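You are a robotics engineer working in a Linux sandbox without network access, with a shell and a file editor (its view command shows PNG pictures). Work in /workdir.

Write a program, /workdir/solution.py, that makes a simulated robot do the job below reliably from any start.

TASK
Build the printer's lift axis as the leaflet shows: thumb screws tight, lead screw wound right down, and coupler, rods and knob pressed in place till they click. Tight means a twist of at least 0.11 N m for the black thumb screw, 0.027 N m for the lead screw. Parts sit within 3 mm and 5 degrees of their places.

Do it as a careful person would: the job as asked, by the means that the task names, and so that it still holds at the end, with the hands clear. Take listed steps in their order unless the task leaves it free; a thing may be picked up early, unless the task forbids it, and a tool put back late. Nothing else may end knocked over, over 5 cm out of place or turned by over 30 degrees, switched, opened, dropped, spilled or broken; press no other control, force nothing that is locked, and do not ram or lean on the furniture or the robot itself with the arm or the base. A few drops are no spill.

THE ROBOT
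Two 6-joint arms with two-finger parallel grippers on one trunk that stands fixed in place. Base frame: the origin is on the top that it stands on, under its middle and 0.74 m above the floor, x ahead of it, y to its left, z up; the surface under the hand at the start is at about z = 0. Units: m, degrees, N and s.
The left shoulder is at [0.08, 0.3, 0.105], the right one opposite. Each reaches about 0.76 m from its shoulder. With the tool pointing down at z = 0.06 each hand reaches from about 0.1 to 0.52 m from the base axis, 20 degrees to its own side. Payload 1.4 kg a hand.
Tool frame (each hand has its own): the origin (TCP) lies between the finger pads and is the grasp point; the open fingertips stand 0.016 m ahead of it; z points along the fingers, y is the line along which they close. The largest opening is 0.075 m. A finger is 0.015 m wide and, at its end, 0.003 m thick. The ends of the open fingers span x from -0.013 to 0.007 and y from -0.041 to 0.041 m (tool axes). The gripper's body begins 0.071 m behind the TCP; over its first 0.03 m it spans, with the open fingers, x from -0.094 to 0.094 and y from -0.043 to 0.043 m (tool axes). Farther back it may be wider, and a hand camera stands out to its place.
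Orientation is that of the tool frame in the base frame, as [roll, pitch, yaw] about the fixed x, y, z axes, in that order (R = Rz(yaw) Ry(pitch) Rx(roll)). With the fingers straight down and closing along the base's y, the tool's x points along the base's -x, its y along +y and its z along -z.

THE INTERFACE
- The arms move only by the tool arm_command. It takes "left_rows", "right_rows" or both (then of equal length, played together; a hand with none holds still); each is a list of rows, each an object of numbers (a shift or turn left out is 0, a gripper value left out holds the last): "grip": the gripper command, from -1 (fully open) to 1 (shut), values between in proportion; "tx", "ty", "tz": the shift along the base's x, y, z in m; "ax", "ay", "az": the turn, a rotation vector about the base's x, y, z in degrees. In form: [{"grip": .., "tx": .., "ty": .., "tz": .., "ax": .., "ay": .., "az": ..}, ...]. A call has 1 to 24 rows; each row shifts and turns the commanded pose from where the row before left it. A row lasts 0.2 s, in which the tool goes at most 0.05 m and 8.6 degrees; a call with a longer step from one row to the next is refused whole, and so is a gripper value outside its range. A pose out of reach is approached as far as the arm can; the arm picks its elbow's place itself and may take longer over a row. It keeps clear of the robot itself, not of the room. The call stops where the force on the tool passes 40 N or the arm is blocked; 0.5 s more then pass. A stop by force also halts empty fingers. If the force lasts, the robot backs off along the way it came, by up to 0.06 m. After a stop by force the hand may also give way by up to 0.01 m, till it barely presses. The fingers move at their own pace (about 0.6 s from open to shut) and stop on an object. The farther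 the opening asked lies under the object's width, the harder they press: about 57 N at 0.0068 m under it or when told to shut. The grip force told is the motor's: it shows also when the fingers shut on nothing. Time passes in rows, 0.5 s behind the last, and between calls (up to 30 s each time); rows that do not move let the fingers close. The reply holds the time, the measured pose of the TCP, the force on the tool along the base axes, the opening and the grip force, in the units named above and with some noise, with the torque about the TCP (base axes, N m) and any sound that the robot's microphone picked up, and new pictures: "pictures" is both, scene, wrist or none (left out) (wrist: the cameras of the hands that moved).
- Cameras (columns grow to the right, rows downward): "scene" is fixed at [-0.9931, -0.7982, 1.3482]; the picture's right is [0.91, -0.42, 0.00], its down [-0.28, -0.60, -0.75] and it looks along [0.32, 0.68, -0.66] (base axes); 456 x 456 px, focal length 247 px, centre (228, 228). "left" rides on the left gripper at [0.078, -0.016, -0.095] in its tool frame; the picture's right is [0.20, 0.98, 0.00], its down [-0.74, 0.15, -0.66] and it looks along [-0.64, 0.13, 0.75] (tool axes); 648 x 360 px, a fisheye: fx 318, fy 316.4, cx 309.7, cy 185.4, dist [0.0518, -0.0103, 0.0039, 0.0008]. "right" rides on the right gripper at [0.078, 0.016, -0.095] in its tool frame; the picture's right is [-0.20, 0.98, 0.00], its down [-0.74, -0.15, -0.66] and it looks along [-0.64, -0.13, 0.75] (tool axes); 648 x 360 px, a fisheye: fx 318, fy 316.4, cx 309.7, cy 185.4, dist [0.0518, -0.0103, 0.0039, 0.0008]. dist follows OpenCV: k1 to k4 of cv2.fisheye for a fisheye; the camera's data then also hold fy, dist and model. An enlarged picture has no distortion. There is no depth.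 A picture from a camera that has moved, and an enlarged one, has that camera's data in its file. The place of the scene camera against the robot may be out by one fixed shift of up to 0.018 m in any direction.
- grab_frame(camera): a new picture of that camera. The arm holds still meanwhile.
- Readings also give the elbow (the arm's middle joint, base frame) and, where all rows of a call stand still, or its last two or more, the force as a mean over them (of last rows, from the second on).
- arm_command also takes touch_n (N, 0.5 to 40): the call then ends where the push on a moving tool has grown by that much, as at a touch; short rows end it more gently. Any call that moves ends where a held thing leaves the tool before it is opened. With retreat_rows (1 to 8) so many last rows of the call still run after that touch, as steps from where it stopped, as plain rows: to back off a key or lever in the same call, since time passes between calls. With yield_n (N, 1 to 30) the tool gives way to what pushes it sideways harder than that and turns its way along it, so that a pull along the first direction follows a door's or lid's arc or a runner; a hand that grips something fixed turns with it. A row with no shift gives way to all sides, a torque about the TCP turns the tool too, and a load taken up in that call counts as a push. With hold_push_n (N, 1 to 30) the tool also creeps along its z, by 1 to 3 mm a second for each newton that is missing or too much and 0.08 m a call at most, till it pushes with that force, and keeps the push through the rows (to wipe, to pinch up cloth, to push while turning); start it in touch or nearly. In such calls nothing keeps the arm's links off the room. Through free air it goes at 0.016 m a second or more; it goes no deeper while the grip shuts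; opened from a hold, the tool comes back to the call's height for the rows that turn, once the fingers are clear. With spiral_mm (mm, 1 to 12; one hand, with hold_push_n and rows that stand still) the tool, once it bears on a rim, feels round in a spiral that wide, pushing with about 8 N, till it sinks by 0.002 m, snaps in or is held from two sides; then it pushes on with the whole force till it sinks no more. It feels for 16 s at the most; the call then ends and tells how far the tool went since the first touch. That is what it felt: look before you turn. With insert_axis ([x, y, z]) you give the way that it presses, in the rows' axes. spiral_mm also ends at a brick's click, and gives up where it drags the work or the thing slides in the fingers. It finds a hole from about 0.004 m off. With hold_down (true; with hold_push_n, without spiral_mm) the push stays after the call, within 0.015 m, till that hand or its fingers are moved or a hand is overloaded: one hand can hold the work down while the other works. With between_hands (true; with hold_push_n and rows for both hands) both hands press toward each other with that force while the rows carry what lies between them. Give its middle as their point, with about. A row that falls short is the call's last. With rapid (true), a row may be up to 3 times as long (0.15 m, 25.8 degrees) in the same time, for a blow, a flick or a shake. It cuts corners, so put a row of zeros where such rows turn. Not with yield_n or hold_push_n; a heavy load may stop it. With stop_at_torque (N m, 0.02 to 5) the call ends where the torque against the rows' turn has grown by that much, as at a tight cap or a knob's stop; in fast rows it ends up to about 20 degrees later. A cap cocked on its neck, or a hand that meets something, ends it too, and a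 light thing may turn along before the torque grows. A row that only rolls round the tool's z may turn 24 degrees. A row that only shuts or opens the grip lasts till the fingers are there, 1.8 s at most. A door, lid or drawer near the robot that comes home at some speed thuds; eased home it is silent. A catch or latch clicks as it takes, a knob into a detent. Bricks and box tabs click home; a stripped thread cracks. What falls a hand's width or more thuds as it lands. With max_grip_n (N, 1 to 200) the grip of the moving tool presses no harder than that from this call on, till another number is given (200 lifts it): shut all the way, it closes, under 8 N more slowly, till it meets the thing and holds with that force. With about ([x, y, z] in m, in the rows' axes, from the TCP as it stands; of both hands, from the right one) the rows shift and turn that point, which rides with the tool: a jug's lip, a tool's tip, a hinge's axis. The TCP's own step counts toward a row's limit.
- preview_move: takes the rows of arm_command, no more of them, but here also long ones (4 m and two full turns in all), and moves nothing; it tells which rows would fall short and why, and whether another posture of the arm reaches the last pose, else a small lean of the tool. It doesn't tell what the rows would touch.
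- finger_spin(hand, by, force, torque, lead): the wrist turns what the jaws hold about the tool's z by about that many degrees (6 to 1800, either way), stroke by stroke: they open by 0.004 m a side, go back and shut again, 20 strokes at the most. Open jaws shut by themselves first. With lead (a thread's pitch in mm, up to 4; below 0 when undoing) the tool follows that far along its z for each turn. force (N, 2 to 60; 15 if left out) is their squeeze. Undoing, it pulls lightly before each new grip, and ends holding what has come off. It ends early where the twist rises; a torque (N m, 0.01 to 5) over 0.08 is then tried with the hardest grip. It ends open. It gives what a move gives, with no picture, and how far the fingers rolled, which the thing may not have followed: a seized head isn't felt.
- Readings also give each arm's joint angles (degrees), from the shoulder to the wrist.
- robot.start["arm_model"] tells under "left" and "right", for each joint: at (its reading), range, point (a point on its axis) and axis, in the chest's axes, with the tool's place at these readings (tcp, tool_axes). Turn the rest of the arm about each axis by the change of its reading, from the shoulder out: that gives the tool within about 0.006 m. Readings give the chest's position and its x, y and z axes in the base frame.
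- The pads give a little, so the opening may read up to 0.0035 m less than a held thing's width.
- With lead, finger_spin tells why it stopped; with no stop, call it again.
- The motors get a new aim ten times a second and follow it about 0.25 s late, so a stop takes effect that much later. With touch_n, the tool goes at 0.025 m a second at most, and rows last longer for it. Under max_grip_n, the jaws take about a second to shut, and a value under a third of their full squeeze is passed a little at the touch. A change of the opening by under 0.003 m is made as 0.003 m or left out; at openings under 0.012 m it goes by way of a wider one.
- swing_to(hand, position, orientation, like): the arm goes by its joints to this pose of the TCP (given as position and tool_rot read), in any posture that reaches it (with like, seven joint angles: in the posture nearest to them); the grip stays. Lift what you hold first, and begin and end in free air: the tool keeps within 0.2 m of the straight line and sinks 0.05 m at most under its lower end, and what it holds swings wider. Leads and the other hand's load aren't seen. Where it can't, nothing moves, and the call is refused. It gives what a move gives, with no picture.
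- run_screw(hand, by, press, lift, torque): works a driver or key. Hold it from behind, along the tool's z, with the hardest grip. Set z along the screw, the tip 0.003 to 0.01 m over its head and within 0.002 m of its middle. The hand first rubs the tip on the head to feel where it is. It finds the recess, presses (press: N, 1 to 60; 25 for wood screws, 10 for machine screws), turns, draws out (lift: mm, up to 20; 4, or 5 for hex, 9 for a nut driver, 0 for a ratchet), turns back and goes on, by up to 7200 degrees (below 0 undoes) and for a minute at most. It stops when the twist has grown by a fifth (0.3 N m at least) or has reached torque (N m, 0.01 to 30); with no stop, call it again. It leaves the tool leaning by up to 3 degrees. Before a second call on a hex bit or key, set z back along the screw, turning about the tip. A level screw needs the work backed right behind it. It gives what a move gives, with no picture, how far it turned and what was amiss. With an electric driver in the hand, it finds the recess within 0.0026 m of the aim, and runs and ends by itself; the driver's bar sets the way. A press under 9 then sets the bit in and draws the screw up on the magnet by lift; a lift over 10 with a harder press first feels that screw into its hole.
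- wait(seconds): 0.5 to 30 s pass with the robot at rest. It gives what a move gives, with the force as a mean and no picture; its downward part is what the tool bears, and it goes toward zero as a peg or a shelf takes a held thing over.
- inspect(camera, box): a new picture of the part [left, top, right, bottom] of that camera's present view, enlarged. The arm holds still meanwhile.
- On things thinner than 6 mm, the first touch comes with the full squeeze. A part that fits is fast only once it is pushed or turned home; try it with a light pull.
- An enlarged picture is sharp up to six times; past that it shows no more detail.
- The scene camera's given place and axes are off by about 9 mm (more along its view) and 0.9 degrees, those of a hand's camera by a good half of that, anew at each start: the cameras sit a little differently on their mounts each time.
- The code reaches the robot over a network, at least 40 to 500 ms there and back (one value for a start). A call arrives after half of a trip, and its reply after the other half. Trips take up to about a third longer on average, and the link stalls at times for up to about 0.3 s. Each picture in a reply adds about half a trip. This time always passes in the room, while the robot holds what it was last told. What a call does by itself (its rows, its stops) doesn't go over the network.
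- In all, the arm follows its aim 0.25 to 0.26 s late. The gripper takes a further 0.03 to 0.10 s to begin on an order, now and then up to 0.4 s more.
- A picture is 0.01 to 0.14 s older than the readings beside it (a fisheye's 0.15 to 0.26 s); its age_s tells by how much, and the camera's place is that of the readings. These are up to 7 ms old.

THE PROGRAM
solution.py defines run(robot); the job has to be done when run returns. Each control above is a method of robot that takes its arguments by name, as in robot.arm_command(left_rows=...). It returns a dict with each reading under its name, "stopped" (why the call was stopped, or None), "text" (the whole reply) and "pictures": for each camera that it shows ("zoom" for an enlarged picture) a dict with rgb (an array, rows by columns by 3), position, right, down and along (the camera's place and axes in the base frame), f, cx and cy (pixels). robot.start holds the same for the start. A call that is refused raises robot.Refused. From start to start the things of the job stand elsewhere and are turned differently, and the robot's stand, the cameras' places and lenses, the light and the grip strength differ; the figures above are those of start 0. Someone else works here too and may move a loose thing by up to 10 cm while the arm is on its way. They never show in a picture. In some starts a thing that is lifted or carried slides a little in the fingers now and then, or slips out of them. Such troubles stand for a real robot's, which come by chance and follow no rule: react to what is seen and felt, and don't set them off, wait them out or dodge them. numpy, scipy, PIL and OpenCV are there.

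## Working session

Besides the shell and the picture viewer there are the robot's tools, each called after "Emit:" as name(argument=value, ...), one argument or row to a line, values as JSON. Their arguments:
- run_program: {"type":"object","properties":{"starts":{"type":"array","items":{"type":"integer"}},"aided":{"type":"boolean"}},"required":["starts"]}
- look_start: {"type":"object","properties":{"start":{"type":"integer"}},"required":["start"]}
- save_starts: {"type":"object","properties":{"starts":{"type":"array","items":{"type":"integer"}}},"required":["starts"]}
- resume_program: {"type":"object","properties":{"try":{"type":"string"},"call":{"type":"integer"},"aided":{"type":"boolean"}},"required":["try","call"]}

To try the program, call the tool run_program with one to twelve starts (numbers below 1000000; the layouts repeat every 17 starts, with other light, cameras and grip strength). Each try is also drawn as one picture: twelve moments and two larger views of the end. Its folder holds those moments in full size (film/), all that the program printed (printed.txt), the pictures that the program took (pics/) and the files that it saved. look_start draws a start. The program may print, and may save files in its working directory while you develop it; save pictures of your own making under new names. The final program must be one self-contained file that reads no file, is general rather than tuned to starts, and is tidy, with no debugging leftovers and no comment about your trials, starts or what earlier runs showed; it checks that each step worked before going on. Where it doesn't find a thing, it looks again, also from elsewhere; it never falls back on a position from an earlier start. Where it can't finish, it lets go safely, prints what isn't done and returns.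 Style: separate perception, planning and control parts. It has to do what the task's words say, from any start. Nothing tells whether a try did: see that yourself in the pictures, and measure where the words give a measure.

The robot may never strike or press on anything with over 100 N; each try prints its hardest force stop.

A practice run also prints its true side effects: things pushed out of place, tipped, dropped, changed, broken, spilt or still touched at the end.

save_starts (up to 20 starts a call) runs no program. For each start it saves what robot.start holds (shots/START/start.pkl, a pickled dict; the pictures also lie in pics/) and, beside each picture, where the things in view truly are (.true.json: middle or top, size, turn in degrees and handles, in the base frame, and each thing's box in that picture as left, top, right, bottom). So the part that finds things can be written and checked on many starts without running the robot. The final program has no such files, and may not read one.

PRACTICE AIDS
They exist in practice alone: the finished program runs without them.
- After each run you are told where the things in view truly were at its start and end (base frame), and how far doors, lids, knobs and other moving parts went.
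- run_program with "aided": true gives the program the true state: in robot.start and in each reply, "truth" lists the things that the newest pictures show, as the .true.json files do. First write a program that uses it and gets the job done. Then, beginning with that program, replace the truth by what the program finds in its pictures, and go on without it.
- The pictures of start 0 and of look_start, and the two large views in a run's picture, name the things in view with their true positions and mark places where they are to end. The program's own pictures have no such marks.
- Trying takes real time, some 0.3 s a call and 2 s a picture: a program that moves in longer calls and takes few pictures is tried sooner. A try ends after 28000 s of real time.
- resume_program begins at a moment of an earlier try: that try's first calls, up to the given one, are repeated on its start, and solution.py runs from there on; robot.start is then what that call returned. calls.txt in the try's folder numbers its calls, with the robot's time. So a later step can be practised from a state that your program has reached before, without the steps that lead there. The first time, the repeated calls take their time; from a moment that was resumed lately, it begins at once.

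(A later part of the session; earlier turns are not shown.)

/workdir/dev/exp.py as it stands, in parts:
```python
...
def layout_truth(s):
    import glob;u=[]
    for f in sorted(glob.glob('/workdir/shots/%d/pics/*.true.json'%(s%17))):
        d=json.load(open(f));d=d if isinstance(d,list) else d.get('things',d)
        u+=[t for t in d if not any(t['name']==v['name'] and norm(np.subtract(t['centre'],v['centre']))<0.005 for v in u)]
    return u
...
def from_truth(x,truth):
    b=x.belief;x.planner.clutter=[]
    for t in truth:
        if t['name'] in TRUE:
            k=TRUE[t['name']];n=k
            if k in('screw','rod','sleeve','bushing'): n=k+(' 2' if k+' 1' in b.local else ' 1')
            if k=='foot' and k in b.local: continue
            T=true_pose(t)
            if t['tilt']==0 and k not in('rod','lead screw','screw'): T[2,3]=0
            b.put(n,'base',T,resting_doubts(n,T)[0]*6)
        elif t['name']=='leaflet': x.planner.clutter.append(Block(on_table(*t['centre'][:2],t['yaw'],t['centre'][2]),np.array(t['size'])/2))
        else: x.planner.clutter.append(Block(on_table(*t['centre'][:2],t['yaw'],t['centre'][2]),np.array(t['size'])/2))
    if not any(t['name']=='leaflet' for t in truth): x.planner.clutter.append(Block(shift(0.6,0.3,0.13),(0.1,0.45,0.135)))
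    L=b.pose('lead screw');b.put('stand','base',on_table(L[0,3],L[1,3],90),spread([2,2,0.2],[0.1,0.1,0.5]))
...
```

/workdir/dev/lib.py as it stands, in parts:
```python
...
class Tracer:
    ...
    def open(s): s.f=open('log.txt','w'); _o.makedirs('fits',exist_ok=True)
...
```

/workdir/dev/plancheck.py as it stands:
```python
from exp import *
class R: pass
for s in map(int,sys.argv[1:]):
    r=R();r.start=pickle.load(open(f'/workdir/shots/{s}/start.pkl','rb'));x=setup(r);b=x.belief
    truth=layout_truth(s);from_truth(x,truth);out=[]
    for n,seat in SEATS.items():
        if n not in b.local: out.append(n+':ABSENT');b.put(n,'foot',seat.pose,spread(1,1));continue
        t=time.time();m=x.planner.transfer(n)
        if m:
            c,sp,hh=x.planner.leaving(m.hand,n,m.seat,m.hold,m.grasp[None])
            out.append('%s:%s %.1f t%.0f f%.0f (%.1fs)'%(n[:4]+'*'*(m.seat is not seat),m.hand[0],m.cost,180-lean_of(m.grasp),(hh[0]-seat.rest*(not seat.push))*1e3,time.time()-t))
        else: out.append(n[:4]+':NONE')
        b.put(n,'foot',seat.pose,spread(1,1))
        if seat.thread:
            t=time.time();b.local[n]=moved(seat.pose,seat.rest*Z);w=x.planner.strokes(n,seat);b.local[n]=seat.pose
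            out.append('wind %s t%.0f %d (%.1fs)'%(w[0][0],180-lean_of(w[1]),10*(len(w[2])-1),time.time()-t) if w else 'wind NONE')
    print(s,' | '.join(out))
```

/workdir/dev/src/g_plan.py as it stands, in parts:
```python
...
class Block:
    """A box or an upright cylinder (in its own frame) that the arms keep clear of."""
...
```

```bash
cd /workdir/dev; sed -i "s/x.planner.clutter=\[\]$/x.planner.clutter=[]/" exp.py; cat > t1.py <<'E'
import sys
exec(open('plancheck.py').read().replace("truth=layout_truth(s);from_truth(x,truth);out=[]","truth=layout_truth(s);from_truth(x,truth);out=[];Block.carve=lambda *a:None").replace(" (%.1fs)'%(n[:4]","%.0s'%(n[:4]").replace(" (%.1fs)'%(w","%.0s'%(w"))
E
(python3 t1.py 0 1 2 3 4 5 6 7 8 > /tmp/p1.txt 2>&1 &  python3 t1.py 9 10 11 12 13 14 15 16 > /tmp/p2.txt 2>&1; wait); cat /tmp/p1.txt /tmp/p2.txt | sed 's/ f0//g; s/ | /|/g' | cut -c1-420
```

```text
0 moto:l 1.2 t10|strap:ABSENT|scre:r 7.4 t70|wind r t0 240|scre:r 6.9 t70|wind l t0 180|coup*:r 9.2 t105|rod :r 1.0 t10|rod :r 0.9 t10|slee:r 4.6 t26 f10|slee:r 3.9 t32|carr*:r 22.5 t0|bush:r 1.9 t20 f5|bushing 2:ABSENT|lead:r 1.4 t20|wind l t20 110|top *:r 22.4 t0|knob:l 2.5 t26
1 moto:r 0.7 t0|stra:l 0.9 t0|scre:r 0.9 t10|wind l t0 240|scre:r 6.4 t70|wind l t0 240|coup:l 6.8 t60|rod :r 1.3 t10|rod :r 1.6 t20|slee:r 4.3 t26|slee:l 5.1 t32 f24|carr:r 3.3 t20 f10|bush:l 1.9 t20 f5|bush:l 2.0 t20 f5|lead:r 2.0 t26|wind l t20 120|top :r 2.8 t26|knob:l 2.6 t26
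2 moto:r 0.6 t0|stra:r 1.5 t0|scre:r 0.5 t0|wind r t0 240|scre:r 6.3 t44|wind r t0 240|coup*:l 8.8 t90|rod :r 1.1 t10|rod :r 0.9 t10|slee:r 5.3 t32 f24|sleeve 2:ABSENT|carr:r 2.9 t20 f10|bush:r 2.1 t20 f5|bushing 2:ABSENT|lead:r 1.4 t20|wind r t20 120|top :r 2.2 t20|knob:r 3.1 t32
3 moto:l 0.8 t0|stra:l 1.0 t0|scre:r 0.6 t0|wind r t0 230|scre:r 7.0 t70|wind r t0 240|coup*:r 8.4 t90|rod :r 1.1 t10|rod :r 1.1 t10|slee:r 4.3 t32|slee:r 3.7 t26|carr:r 3.4 t20 f10|bush:r 1.9 t20 f5|bushing 2:ABSENT|lead:r 1.4 t20|wind r t20 130|top :r 3.2 t26|knob:r 2.4 t26
4 moto:l 0.6 t0|stra:l 0.9 t0|scre:r 4.3 t32|wind l t0 230|scre:r 6.3 t55|wind l t0 230|coupler:ABSENT|rod :r 1.2 t10|rod :r 0.9 t10|slee:l 4.1 t32|sleeve 2:ABSENT|carr:l 3.4 t20 f10|bush:l 2.0 t20 f5|bushing 2:ABSENT|lead:r 1.5 t20|wind l t20 130|top :l 3.5 t32|knob:l 2.4 t26
5 moto:r 0.6 t0|strap:ABSENT|scre:r 6.5 t60|wind r t0 220|scre:r 5.9 t50|wind r t0 230|coup:r 5.8 t44|rod :r 0.9 t10|rod :r 0.9 t10|slee:r 3.8 t32|slee:r 4.0 t32|carr*:r 5.8 t0|bush:r 1.9 t20 f5|bush:r 2.7 t26 f5|lead:r 1.4 t20|wind r t26 140|top :r 4.0 t32|knob:r 2.4 t26
6 moto:l 0.6 t0|stra:l 1.0 t0|scre*:r 7.3 t80 f-5|wind l t0 230|scre*:r 7.4 t90 f-5|wind r t0 240|coup:r 5.5 t44|rod :r 1.1 t10|rod :r 1.1 t10|slee:r 5.0 t32 f24|sleeve 2:ABSENT|carr:r 5.6 t32 f5|bush:r 2.4 t26 f5|bushing 2:ABSENT|lead:r 1.4 t20|wind r t26 130|top :l 2.7 t26|knob:l 2.6 t26
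7 moto:l 1.9 t20|stra:r 1.3 t10|scre*:r 7.4 t80 f-5|wind l t0 230|scre*:r 7.2 t90 f-5|wind r t0 240|coupler:ABSENT|rod :r 1.1 t10|rod :r 0.9 t10|slee:r 5.0 t32 f24|sleeve 2:ABSENT|carr:r 3.4 t20 f10|bush:r 2.4 t20 f5|bushing 2:ABSENT|lead:r 1.4 t20|wind r t20 120|top :l 2.4 t26|knob:r 2.5 t26
8 moto:l 0.7 t0|stra:l 1.2 t0|scre*:r 7.1 t90 f-5|wind l t0 230|scre*:r 7.0 t90 f-5|wind l t0 230|coup:l 5.9 t44|rod :r 1.6 t20|rod :r 1.5 t10|slee:r 3.6 t26|sleeve 2:ABSENT|carr:r 3.2 t20 f10|bush:r 1.9 t20 f5|bush:l 2.2 t20 f5|lead:r 1.5 t20|wind r t38 140|top :r 2.9 t26|knob:r 2.4 t26
9 moto:r 0.6 t0|strap:ABSENT|scre:r 7.0 t70|wind r t20 210|screw 2:ABSENT|coup:l 6.8 t55|rod :r 0.9 t10|rod :r 0.9 t10|sleeve 1:ABSENT|sleeve 2:ABSENT|carr*:r 5.4 t0|bush:r 1.9 t20 f5|bushing 2:ABSENT|lead:r 1.4 t20|wind r t26 140|top :r 2.1 t20|knob:r 3.1 t32
10 motor:ABSENT|stra:l 1.4 t10|scre*:r 7.0 t90 f-5|wind l t10 200|scre:r 6.5 t55|wind l t0 230|coup:r 5.8 t44|rod :r 0.8 t10|rod :r 0.9 t10|slee:r 4.3 t32|slee:r 3.5 t26|carr:r 3.0 t20 f10|bushing 1:ABSENT|bushing 2:ABSENT|lead:r 1.4 t20|wind r t26 140|top *:r 4.7 t0|knob:r 2.4 t26
11 moto:l 1.3 t10|stra:l 1.5 t10|scre:r 0.5 t0|wind r t0 240|scre:r 0.5 t0|wind r t32 180|coup:l 6.9 t60|rod :r 0.9 t10|rod :r 0.9 t10|slee:l 4.1 t32|sleeve 2:ABSENT|carr:r 3.0 t20 f10|bushing 1:ABSENT|bushing 2:ABSENT|lead:r 1.4 t20|wind r t20 130|top :r 2.8 t26|knob:r 2.4 t26
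12 moto:l 1.9 t20|strap:ABSENT|scre*:r 6.9 t90 f-5|wind r t0 230|scre*:r 7.6 t80 f-5|wind r t0 230|coup:l 6.2 t50|rod :r 1.1 t10|rod :r 1.1 t10|slee:r 3.9 t26|slee:l 4.3 t32|carr:r 4.1 t26|bush:r 2.4 t26 f5|bushing 2:ABSENT|lead:r 1.4 t20|wind r t20 130|top :r 5.1 t32|knob:r 2.4 t26
13 moto:l 0.7 t0|strap:ABSENT|scre*:r 7.5 t105 f-5|wind l t0 230|scre*:r 6.9 t80 f-5|wind r t0 240|coup*:l 12.0 t135|rod :r 1.2 t10|rod :r 1.0 t10|slee:r 4.9 t32 f10|slee:r 3.8 t26|carr*:r 6.1 t10|bush:r 2.0 t20 f5|bush:l 2.0 t20 f5|lead:r 1.4 t20|wind r t20 130|top :r 2.2 t20|knob:r 2.4 t26
14 moto:r 0.8 t0|stra*:l 3.3 t0|scre*:r 9.9 t90 f-5|wind r t0 230|scre:r 6.2 t44|wind r t0 240|coupler:ABSENT|rod :r 1.5 t20|rod :r 1.2 t10|slee:r 4.3 t32|slee:r 5.0 t32 f24|carr:r 3.0 t20 f10|bush:r 2.4 t26 f5|bush:r 5.3 t44 f5|lead:r 1.5 t20|wind r t20 130|top :r 2.2 t20|knob*:l 5.1 t10
15 moto:r 0.6 t0|stra:l 1.3 t0|scre:l 6.1 t50|wind r t0 240|scre:r 6.1 t44|wind l t0 230|coup:l 6.3 t55|rod :r 1.1 t10|rod :r 1.0 t10|slee:l 5.0 t32 f24|sleeve 2:ABSENT|carr:l 6.1 t26 f24|bush:r 2.0 t20 f5|bush:l 2.0 t20 f5|lead:r 1.4 t20|wind r t26 130|top :r 2.1 t20|knob:l 2.5 t26
16 motor:ABSENT|stra:l 1.1 t0|scre:r 7.1 t70|wind l t0 230|scre*:r 6.9 t80 f-5|wind l t0 240|coup:l 7.6 t70|rod :r 1.6 t20|rod :r 1.6 t20|slee:l 4.5 t32|slee:l 4.4 t32|carr:r 5.1 t32 f5|bush:l 1.9 t20 f5|bush:l 1.9 t20 f5|lead:r 2.0 t26|wind l t20 130|top :r 4.6 t38|knob:l 4.0 t38
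```

Emit:
run_program(
  starts=[6,8,7,16],
  aided=true,
)

```text
start 6: the program ran to its end; ended at 1761 s after 1044 calls; force stops 0; side effects: none; picture: runs/042_start6/film.png
truly, at the start (base frame, m): axis foot middle [0.184, -0.09, 0.023], turned -54.0 degrees; lift motor middle [0.296, 0.273, 0.03], turned 99.0 degrees; motor strap middle [0.245, 0.173, 0.004], turned -118.0 degrees; brass bushing middle [0.336, 0.169, 0.012], turned 111.0 degrees; stop sleeve middle [0.406, 0.104, 0.03], turned -149.0 degrees; lift carriage middle [0.279, -0.312, 0.01], turned -80.0 degrees; top block middle [0.333, -0.078, 0.009], turned 45.0 degrees; black thumb screw middle [0.517, -0.298, 0.009], turned 153.0 degrees; guide rod middle [0.412, -0.136, 0.09], turned 90.0 degrees; black thumb screw middle [0.424, -0.344, 0.009], turned 10.0 degrees; guide rod middle [0.412, -0.178, 0.09], turned 90.0 degrees; shaft coupler middle [0.303, 0.078, 0.01], turned -147.0 degrees; lead screw middle [0.412, -0.22, 0.073], turned 90.0 degrees; jog knob middle [0.413, 0.221, 0.009], turned 113.0 degrees; filament drive wheel middle [0.38, 0.372, 0.009], turned 90.0 degrees; output bearing middle [0.317, 0.372, 0.004], turned 90.0 degrees
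truly, at the end (base frame, m): axis foot middle [0.185, -0.091, 0.023], turned -54.0 degrees; lift motor middle [0.185, -0.09, 0.038], turned -54.0 degrees; motor strap middle [0.185, -0.091, 0.05], turned -54.0 degrees; stop sleeve middle [0.161, -0.057, 0.058], turned 56.0 degrees; brass bushing middle [0.336, 0.169, 0.012], turned 111.0 degrees; stop sleeve middle [0.21, -0.125, 0.058], turned 36.0 degrees; brass bushing middle [0.161, -0.057, 0.101], turned 72.0 degrees; lift carriage middle [0.185, -0.091, 0.098], turned -55.0 degrees; top block middle [0.333, -0.078, 0.009], turned 45.0 degrees; guide rod middle [0.161, -0.056, 0.093], turned 111.0 degrees; lead screw middle [0.412, -0.22, 0.073], turned 90.0 degrees; jog knob middle [0.413, 0.221, 0.009], turned 113.0 degrees; ring gear middle [0.264, 0.476, 0.015], turned -82.0 degrees; output bearing middle [0.317, 0.372, 0.004], turned 90.0 degrees; gearbox cover middle [0.374, 0.459, 0.007], turned -100.0 degrees; filament drive wheel middle [0.38, 0.372, 0.009], turned 90.0 degrees
Stopped, as the right arm finds no free way. Not done: fit the bushing 2, fit the lead screw, wind the lead screw down, fit the top block, fit the knob

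start 8: the program ran to its end; ended at 1530 s after 897 calls; force stops 0; side effects: none; picture: runs/042_start8/film.png
truly, at the start (base frame, m): axis foot middle [0.288, -0.011, 0.023], turned -166.0 degrees; lift motor middle [0.192, 0.141, 0.03], turned 108.0 degrees; motor strap middle [0.271, 0.264, 0.004], turned -93.0 degrees; stop sleeve middle [0.419, 0.02, 0.03], turned 160.0 degrees; brass bushing middle [0.402, 0.074, 0.012], turned -123.0 degrees; brass bushing middle [0.233, 0.368, 0.012], turned -93.0 degrees; lift carriage middle [0.144, -0.123, 0.01], turned 7.0 degrees; top block middle [0.258, -0.209, 0.009], turned -66.0 degrees; black thumb screw middle [0.486, -0.252, 0.009], turned -49.0 degrees; guide rod middle [0.412, -0.036, 0.09], turned 90.0 degrees; black thumb screw middle [0.494, -0.276, 0.009], turned -42.0 degrees; guide rod middle [0.412, -0.078, 0.09], turned 90.0 degrees; shaft coupler middle [0.456, 0.28, 0.01], turned -139.0 degrees; lead screw middle [0.412, -0.12, 0.073], turned 90.0 degrees; jog knob middle [0.314, 0.139, 0.009], turned 86.0 degrees; filament drive wheel middle [0.38, 0.472, 0.009], turned 90.0 degrees
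truly, at the end (base frame, m): axis foot middle [0.288, -0.011, 0.023], turned -166.0 degrees; lift carriage middle [0.144, -0.123, 0.01], turned 7.0 degrees; top block middle [0.258, -0.209, 0.009], turned -66.0 degrees; black thumb screw middle [0.719, -0.189, 0.008], turned -119.0 degrees; ring gear middle [0.264, 0.576, 0.015], turned -82.0 degrees
Stopped, as the screw 2 is not to be found. Not done: fit the screw 2, run screw 1 in, tighten screw 2, tighten screw 1, fit the coupler, fit the rod 1, fit the rod 2, fit the sleeve 1, fit the sleeve 2, fit the carriage, fit the bushing 1, fit the bushing 2, fit the lead screw, wind the lead screw down, fit the top block, fit the knob

start 7: the program ran to its end; ended at 3806 s after 2705 calls; force stops 0; side effects: none; picture: runs/042_start7/film.png
truly, at the start (base frame, m): axis foot middle [0.175, -0.089, 0.023], turned -66.0 degrees; lift motor middle [0.435, -0.056, 0.03], turned 20.0 degrees; motor strap middle [0.376, 0.054, 0.004], turned -66.0 degrees; stop sleeve middle [0.303, 0.121, 0.03], turned -1.0 degrees; brass bushing middle [0.263, 0.204, 0.012], turned -53.0 degrees; lift carriage middle [0.25, -0.268, 0.01], turned 167.0 degrees; top block middle [0.321, -0.128, 0.009], turned 97.0 degrees; black thumb screw middle [0.383, -0.291, 0.009], turned -85.0 degrees; guide rod middle [0.412, -0.186, 0.09], turned 90.0 degrees; black thumb screw middle [0.489, -0.371, 0.009], turned 136.0 degrees; guide rod middle [0.412, -0.225, 0.09], turned 90.0 degrees; lead screw middle [0.412, -0.273, 0.073], turned 91.0 degrees; jog knob middle [0.259, 0.068, 0.009], turned -60.0 degrees; filament drive wheel middle [0.38, 0.322, 0.009], turned 90.0 degrees; output bearing middle [0.317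, 0.322, 0.004], turned 90.0 degrees; gearbox cover middle [0.374, 0.409, 0.007], turned -100.0 degrees
truly, at the end (base frame, m): axis foot middle [0.177, -0.087, 0.023], turned -64.0 degrees; brass bushing middle [0.159, -0.049, 0.101], turned 23.0 degrees; lift carriage middle [0.177, -0.087, 0.098], turned -64.0 degrees; top block middle [0.177, -0.087, 0.175], turned 116.0 degrees; guide rod middle [0.195, -0.125, 0.093], turned 131.0 degrees; shaft coupler middle [0.177, -0.087, 0.069], turned -51.0 degrees; lead screw middle [0.177, -0.087, 0.138], turned 175.0 degrees; jog knob middle [0.177, -0.087, 0.202], turned -35.0 degrees; ring gear middle [0.264, 0.426, 0.015], turned -82.0 degrees; output bearing middle [0.317, 0.322, 0.004], turned 90.0 degrees; gearbox cover middle [0.374, 0.409, 0.007], turned -100.0 degrees; filament drive wheel middle [0.38, 0.322, 0.009], turned 90.0 degrees; planet carrier middle [0.247, 0.665, 0.014], turned -70.0 degrees; leaflet middle [0.591, 0.55, 0.133], turned -90.0 degrees
The lift axis is built.

start 16: the program ran to its end; ended at 261 s after 176 calls; force stops 0; side effects: none; picture: runs/042_start16/film.png
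truly, at the start (base frame, m): axis foot middle [0.219, 0.089, 0.023], turned -162.0 degrees; motor strap middle [0.352, 0.25, 0.004], turned -70.0 degrees; stop sleeve middle [0.327, -0.09, 0.03], turned -162.0 degrees; brass bushing middle [0.385, 0.102, 0.012], turned -127.0 degrees; stop sleeve middle [0.301, 0.378, 0.03], turned -69.0 degrees; brass bushing middle [0.407, 0.184, 0.012], turned -72.0 degrees; lift carriage middle [0.323, -0.183, 0.01], turned -24.0 degrees; top block middle [0.205, -0.094, 0.009], turned 109.0 degrees; black thumb screw middle [0.455, -0.169, 0.009], turned -60.0 degrees; guide rod middle [0.412, -0.036, 0.09], turned 90.0 degrees; black thumb screw middle [0.446, -0.259, 0.009], turned -146.0 degrees; guide rod middle [0.412, -0.078, 0.09], turned 90.0 degrees; shaft coupler middle [0.279, 0.23, 0.01], turned 37.0 degrees; lead screw middle [0.412, -0.12, 0.073], turned 90.0 degrees; jog knob middle [0.456, 0.167, 0.009], turned -62.0 degrees; filament drive wheel middle [0.38, 0.472, 0.009], turned 90.0 degrees
truly, at the end (base frame, m): axis foot middle [0.219, 0.089, 0.023], turned -162.0 degrees; lift motor middle [0.15, 0.344, 0.03], turned 102.0 degrees; motor strap middle [0.352, 0.25, 0.004], turned -70.0 degrees; stop sleeve middle [0.301, 0.378, 0.03], turned -69.0 degrees; brass bushing middle [0.407, 0.184, 0.012], turned -72.0 degrees; lift carriage middle [0.323, -0.183, 0.01], turned -24.0 degrees; top block middle [0.205, -0.094, 0.009], turned 109.0 degrees; black thumb screw middle [0.455, -0.169, 0.009], turned -60.0 degrees; black thumb screw middle [0.446, -0.259, 0.009], turned -146.0 degrees; jog knob middle [0.456, 0.167, 0.009], turned -62.0 degrees; output carrier middle [0.247, 0.485, 0.018],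 turned -105.0 degrees; ring gear middle [0.264, 0.576, 0.015], turned -82.0 degrees; filament drive wheel middle [0.38, 0.472, 0.009], turned 90.0 degrees; gearbox cover middle [0.374, 0.559, 0.007], turned -100.0 degrees; planet carrier middle [0.247, 0.815, 0.014], turned -70.0 degrees
Stopped, as the motor is not where it was. Not done: fit the motor, fit the strap, fit the screw 1, fit the screw 2, run screw 1 in, tighten screw 2, tighten screw 1, fit the coupler, fit the rod 1, fit the rod 2, fit the sleeve 1, fit the sleeve 2, fit the carriage, fit the bushing 1, fit the bushing 2, fit the lead screw, wind the lead screw down, fit the top block, fit the knob
```

```bash
cd /workdir/dev; for s in 6 8 7 16; do echo "== $s"; grep -E "STEP|MISHAP" ../runs/042_start$s/log.txt | sed 's/cpu [0-9]* rss [0-9]*//' | cut -c1-170 | awk '/MISHAP/{print;next} {print substr($0,1,45)}' ; done
```

```text
== 6
[0 0] STEP find the parts  
[119 191] STEP turn the foot into reach  foot
[119 191] STEP fit the motor  foot [0.184, -0
[152 238] STEP fit the strap  foot [0.184, -0
[187 282] STEP fit the screw 1  foot [0.184, 
[244 364] STEP fit the screw 2  foot [0.184, 
[259 387] MISHAP NoWay the right arm finds no free way ['fit', 'fetch', 'put', 'arrive', 'approach', 'travel']
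[262 405] MISHAP BadGrasp the screw 2 cannot reach its place in this grasp ['fit', 'put', '__init__']
[335 518] STEP run screw 1 in  foot [0.184, -
[437 766] STEP tighten screw 2  foot [0.184, 
[571 1035] STEP tighten screw 1  foot [0.185,
[608 1077] STEP fit the coupler  foot [0.185,
[652 1141] STEP fit the rod 1  foot [0.185, -
[690 1189] STEP fit the rod 2  foot [0.185, -
[725 1229] STEP fit the sleeve 1  foot [0.185
[798 1311] STEP fit the sleeve 2  foot [0.185
[836 1363] STEP fit the carriage  foot [0.185
[870 1407] STEP fit the bushing 1  foot [0.18
[1010 1556] STEP fit the bushing 2  foot [0.1
[1012 1562] MISHAP NoWay the right arm finds no free way ['fit', 'fetch', 'take', 'grasp', 'approach', 'travel']
[1014 1575] MISHAP NoWay the right arm finds no free way ['fit', 'fetch', 'take', 'grasp', 'approach', 'travel']
[1016 1589] MISHAP NoWay the right arm finds no free way ['fit', 'fetch', 'take', 'grasp', 'approach', 'travel']
[1018 1603] MISHAP NoWay the right arm finds no free way ['fit', 'fetch', 'take', 'grasp', 'approach', 'travel']
[1020 1617] MISHAP NoWay the right arm finds no free way ['fit', 'fetch', 'take', 'grasp', 'approach', 'travel']
[1022 1631] MISHAP NoWay the right arm finds no free way ['fit', 'fetch', 'take', 'grasp', 'approach', 'travel']
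[1024 1644] MISHAP NoWay the right arm finds no free way ['fit', 'fetch', 'take', 'grasp', 'approach', 'travel']
[1026 1658] MISHAP NoWay the right arm finds no free way ['fit', 'fetch', 'take', 'grasp', 'approach', 'travel']
[1028 1672] MISHAP NoWay the right arm finds no free way ['fit', 'fetch', 'take', 'grasp', 'approach', 'travel']
[1030 1685] MISHAP NoWay the right arm finds no free way ['fit', 'fetch', 'take', 'grasp', 'approach', 'travel']
[1032 1699] MISHAP NoWay the right arm finds no free way ['fit', 'fetch', 'take', 'grasp', 'approach', 'travel']
[1034 1712] MISHAP NoWay the right arm finds no free way ['fit', 'fetch', 'take', 'grasp', 'approach', 'travel']
[1036 1726] MISHAP NoWay the right arm finds no free way ['fit', 'fetch', 'take', 'grasp', 'approach', 'travel']
[1038 1739] MISHAP NoWay the right arm finds no free way ['fit', 'fetch', 'take', 'grasp', 'approach', 'travel']
== 8
[0 0] STEP find the parts  
[119 189] STEP turn the foot into reach  foot
[119 189] STEP fit the motor  foot [0.288, -0
[129 209] MISHAP Setback the left arm stopped: stopped in row 6 (left hand): the held thing left the tool; the commanded pose is now the measured one ['fit', 'put', 'arri
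[177 282] STEP fit the strap  foot [0.288, -0
[215 323] STEP fit the screw 1  foot [0.288, 
[308 450] STEP fit the screw 2  foot [0.288, 
[308 450] MISHAP Missing the screw 2 is not where it was ['fit', 'fetch']
[360 553] MISHAP Missing the screw 2 is not where it was ['fit', 'fetch', 'take', 'grasp']
[440 707] MISHAP Missing the screw 2 is not where it was ['fit', 'fetch', 'take', 'grasp']
[503 839] MISHAP Missing the screw 2 is not where it was ['fit', 'fetch', 'take', 'grasp']
[529 882] MISHAP Missing the screw 2 is not where it was ['fit', 'fetch', 'take', 'grasp']
[572 961] MISHAP Missing the screw 2 is not where it was ['fit', 'fetch', 'take', 'grasp']
[599 1008] MISHAP Missing the screw 2 is not where it was ['fit', 'fetch', 'take', 'grasp']
[636 1075] MISHAP Missing the screw 2 is not where it was ['fit', 'fetch', 'take', 'grasp']
[662 1120] MISHAP Missing the screw 2 is not where it was ['fit', 'fetch', 'take', 'grasp']
[722 1234] MISHAP Missing the screw 2 is not where it was ['fit', 'fetch', 'take', 'grasp']
[736 1250] MISHAP Missing the screw 2 is not where it was ['fit', 'fetch', 'take', 'grasp']
[746 1259] MISHAP Missing the screw 2 is not where it was ['fit', 'fetch', 'take', 'grasp']
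[772 1306] MISHAP Missing the screw 2 is not where it was ['fit', 'fetch', 'take', 'grasp']
[891 1522] MISHAP Setback the screw 2 is not to be found ['recover', 'refind', 'search', 'scour']
== 7
[0 0] STEP find the parts  
[120 213] STEP turn the foot into reach  foot
[120 213] STEP fit the motor  foot [0.175, -0
[149 259] STEP fit the strap  foot [0.175, -0
[193 317] STEP fit the screw 1  foot [0.175, 
[259 425] STEP fit the screw 2  foot [0.175, 
[322 522] STEP run screw 1 in  foot [0.175, -
[417 744] STEP tighten screw 2  foot [0.174, 
[546 1026] STEP tighten screw 1  foot [0.178,
[591 1095] STEP fit the coupler  foot [0.176,
[628 1150] STEP fit the rod 1  foot [0.177, -
[673 1207] STEP fit the rod 2  foot [0.177, -
[707 1252] STEP fit the sleeve 1  foot [0.177
[737 1296] STEP fit the sleeve 2  foot [0.177
[817 1398] STEP fit the carriage  foot [0.177
[845 1437] STEP fit the bushing 1  foot [0.17
[981 1600] MISHAP Setback the bushing 1 does not go in ['fit', 'put', 'lower', 'enter']
[1101 1744] MISHAP Setback the bushing 1 does not go in ['fit', 'put', 'lower', 'enter']
[1240 1910] MISHAP Setback the bushing 1 does not go in ['fit', 'put', 'lower', 'enter']
[1389 2093] MISHAP Setback the bushing 1 does not go in ['fit', 'put', 'lower', 'enter']
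[1534 2273] MISHAP Setback the bushing 1 does not go in ['fit', 'put', 'lower', 'enter']
[1655 2416] MISHAP Setback the bushing 1 does not go in ['fit', 'put', 'lower', 'enter']
[1808 2609] MISHAP Setback the bushing 1 does not go in ['fit', 'put', 'lower', 'enter']
[1932 2756] MISHAP Setback the bushing 1 does not go in ['fit', 'put', 'lower', 'enter']
[2075 2921] MISHAP Setback the bushing 1 does not go in ['fit', 'put', 'lower', 'enter']
[2224 3106] MISHAP Setback the bushing 1 does not go in ['fit', 'put', 'lower', 'enter']
[2347 3254] MISHAP Setback the bushing 1 does not go in ['fit', 'put', 'lower', 'enter']
[2406 3320] STEP fit the bushing 2  foot [0.1
[2438 3375] STEP fit the lead screw  foot [0.
[2501 3449] STEP wind the lead screw down  fo
[2604 3660] STEP fit the top block  foot [0.1
[2655 3725] STEP fit the knob  foot [0.177, -
== 16
[0 0] STEP find the parts  
[117 192] STEP turn the foot into reach  foot
[117 192] STEP fit the motor  foot [0.219, 0.
[117 192] MISHAP Missing the motor is not where it was ['fit', 'fetch']
[122 204] MISHAP Missing the motor is not where it was ['fit', 'fetch']
[126 208] MISHAP Missing the motor is not where it was ['fit', 'fetch']
[131 215] MISHAP Missing the motor is not where it was ['fit', 'fetch']
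[135 218] MISHAP Missing the motor is not where it was ['fit', 'fetch']
[139 224] MISHAP Missing the motor is not where it was ['fit', 'fetch']
[143 228] MISHAP Missing the motor is not where it was ['fit', 'fetch']
[147 232] MISHAP Missing the motor is not where it was ['fit', 'fetch']
[151 236] MISHAP Missing the motor is not where it was ['fit', 'fetch']
[155 240] MISHAP Missing the motor is not where it was ['fit', 'fetch']
[159 243] MISHAP Missing the motor is not where it was ['fit', 'fetch']
[163 247] MISHAP Missing the motor is not where it was ['fit', 'fetch']
[167 252] MISHAP Missing the motor is not where it was ['fit', 'fetch']
[171 255] MISHAP Missing the motor is not where it was ['fit', 'fetch']
```

```bash
cd /workdir; wc -l dev/src/*; ls runs | tail -20
```

```text
   137 dev/src/a_geometry.py
   118 dev/src/b_shapes.py
   137 dev/src/b_tparts.py
   172 dev/src/c_robot.py
   264 dev/src/d_edges.py
   169 dev/src/e_belief.py
   312 dev/src/f_eyes.py
   144 dev/src/f_map.py
   216 dev/src/g_plan.py
   368 dev/src/g_tgrasp.py
   198 dev/src/h_control.py
   445 dev/src/i_skills.py
   262 dev/src/j_find.py
   206 dev/src/j_job.py
  3148 total
034_start16
034_start6
034_start7
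035_start16
036_start16
036_start3
036_start6
036_start7
037_start23
037_start25
037_start30
037_start42
038_start7
039_start7
040_start7
041_start16
042_start16
042_start6
042_start7
042_start8
```

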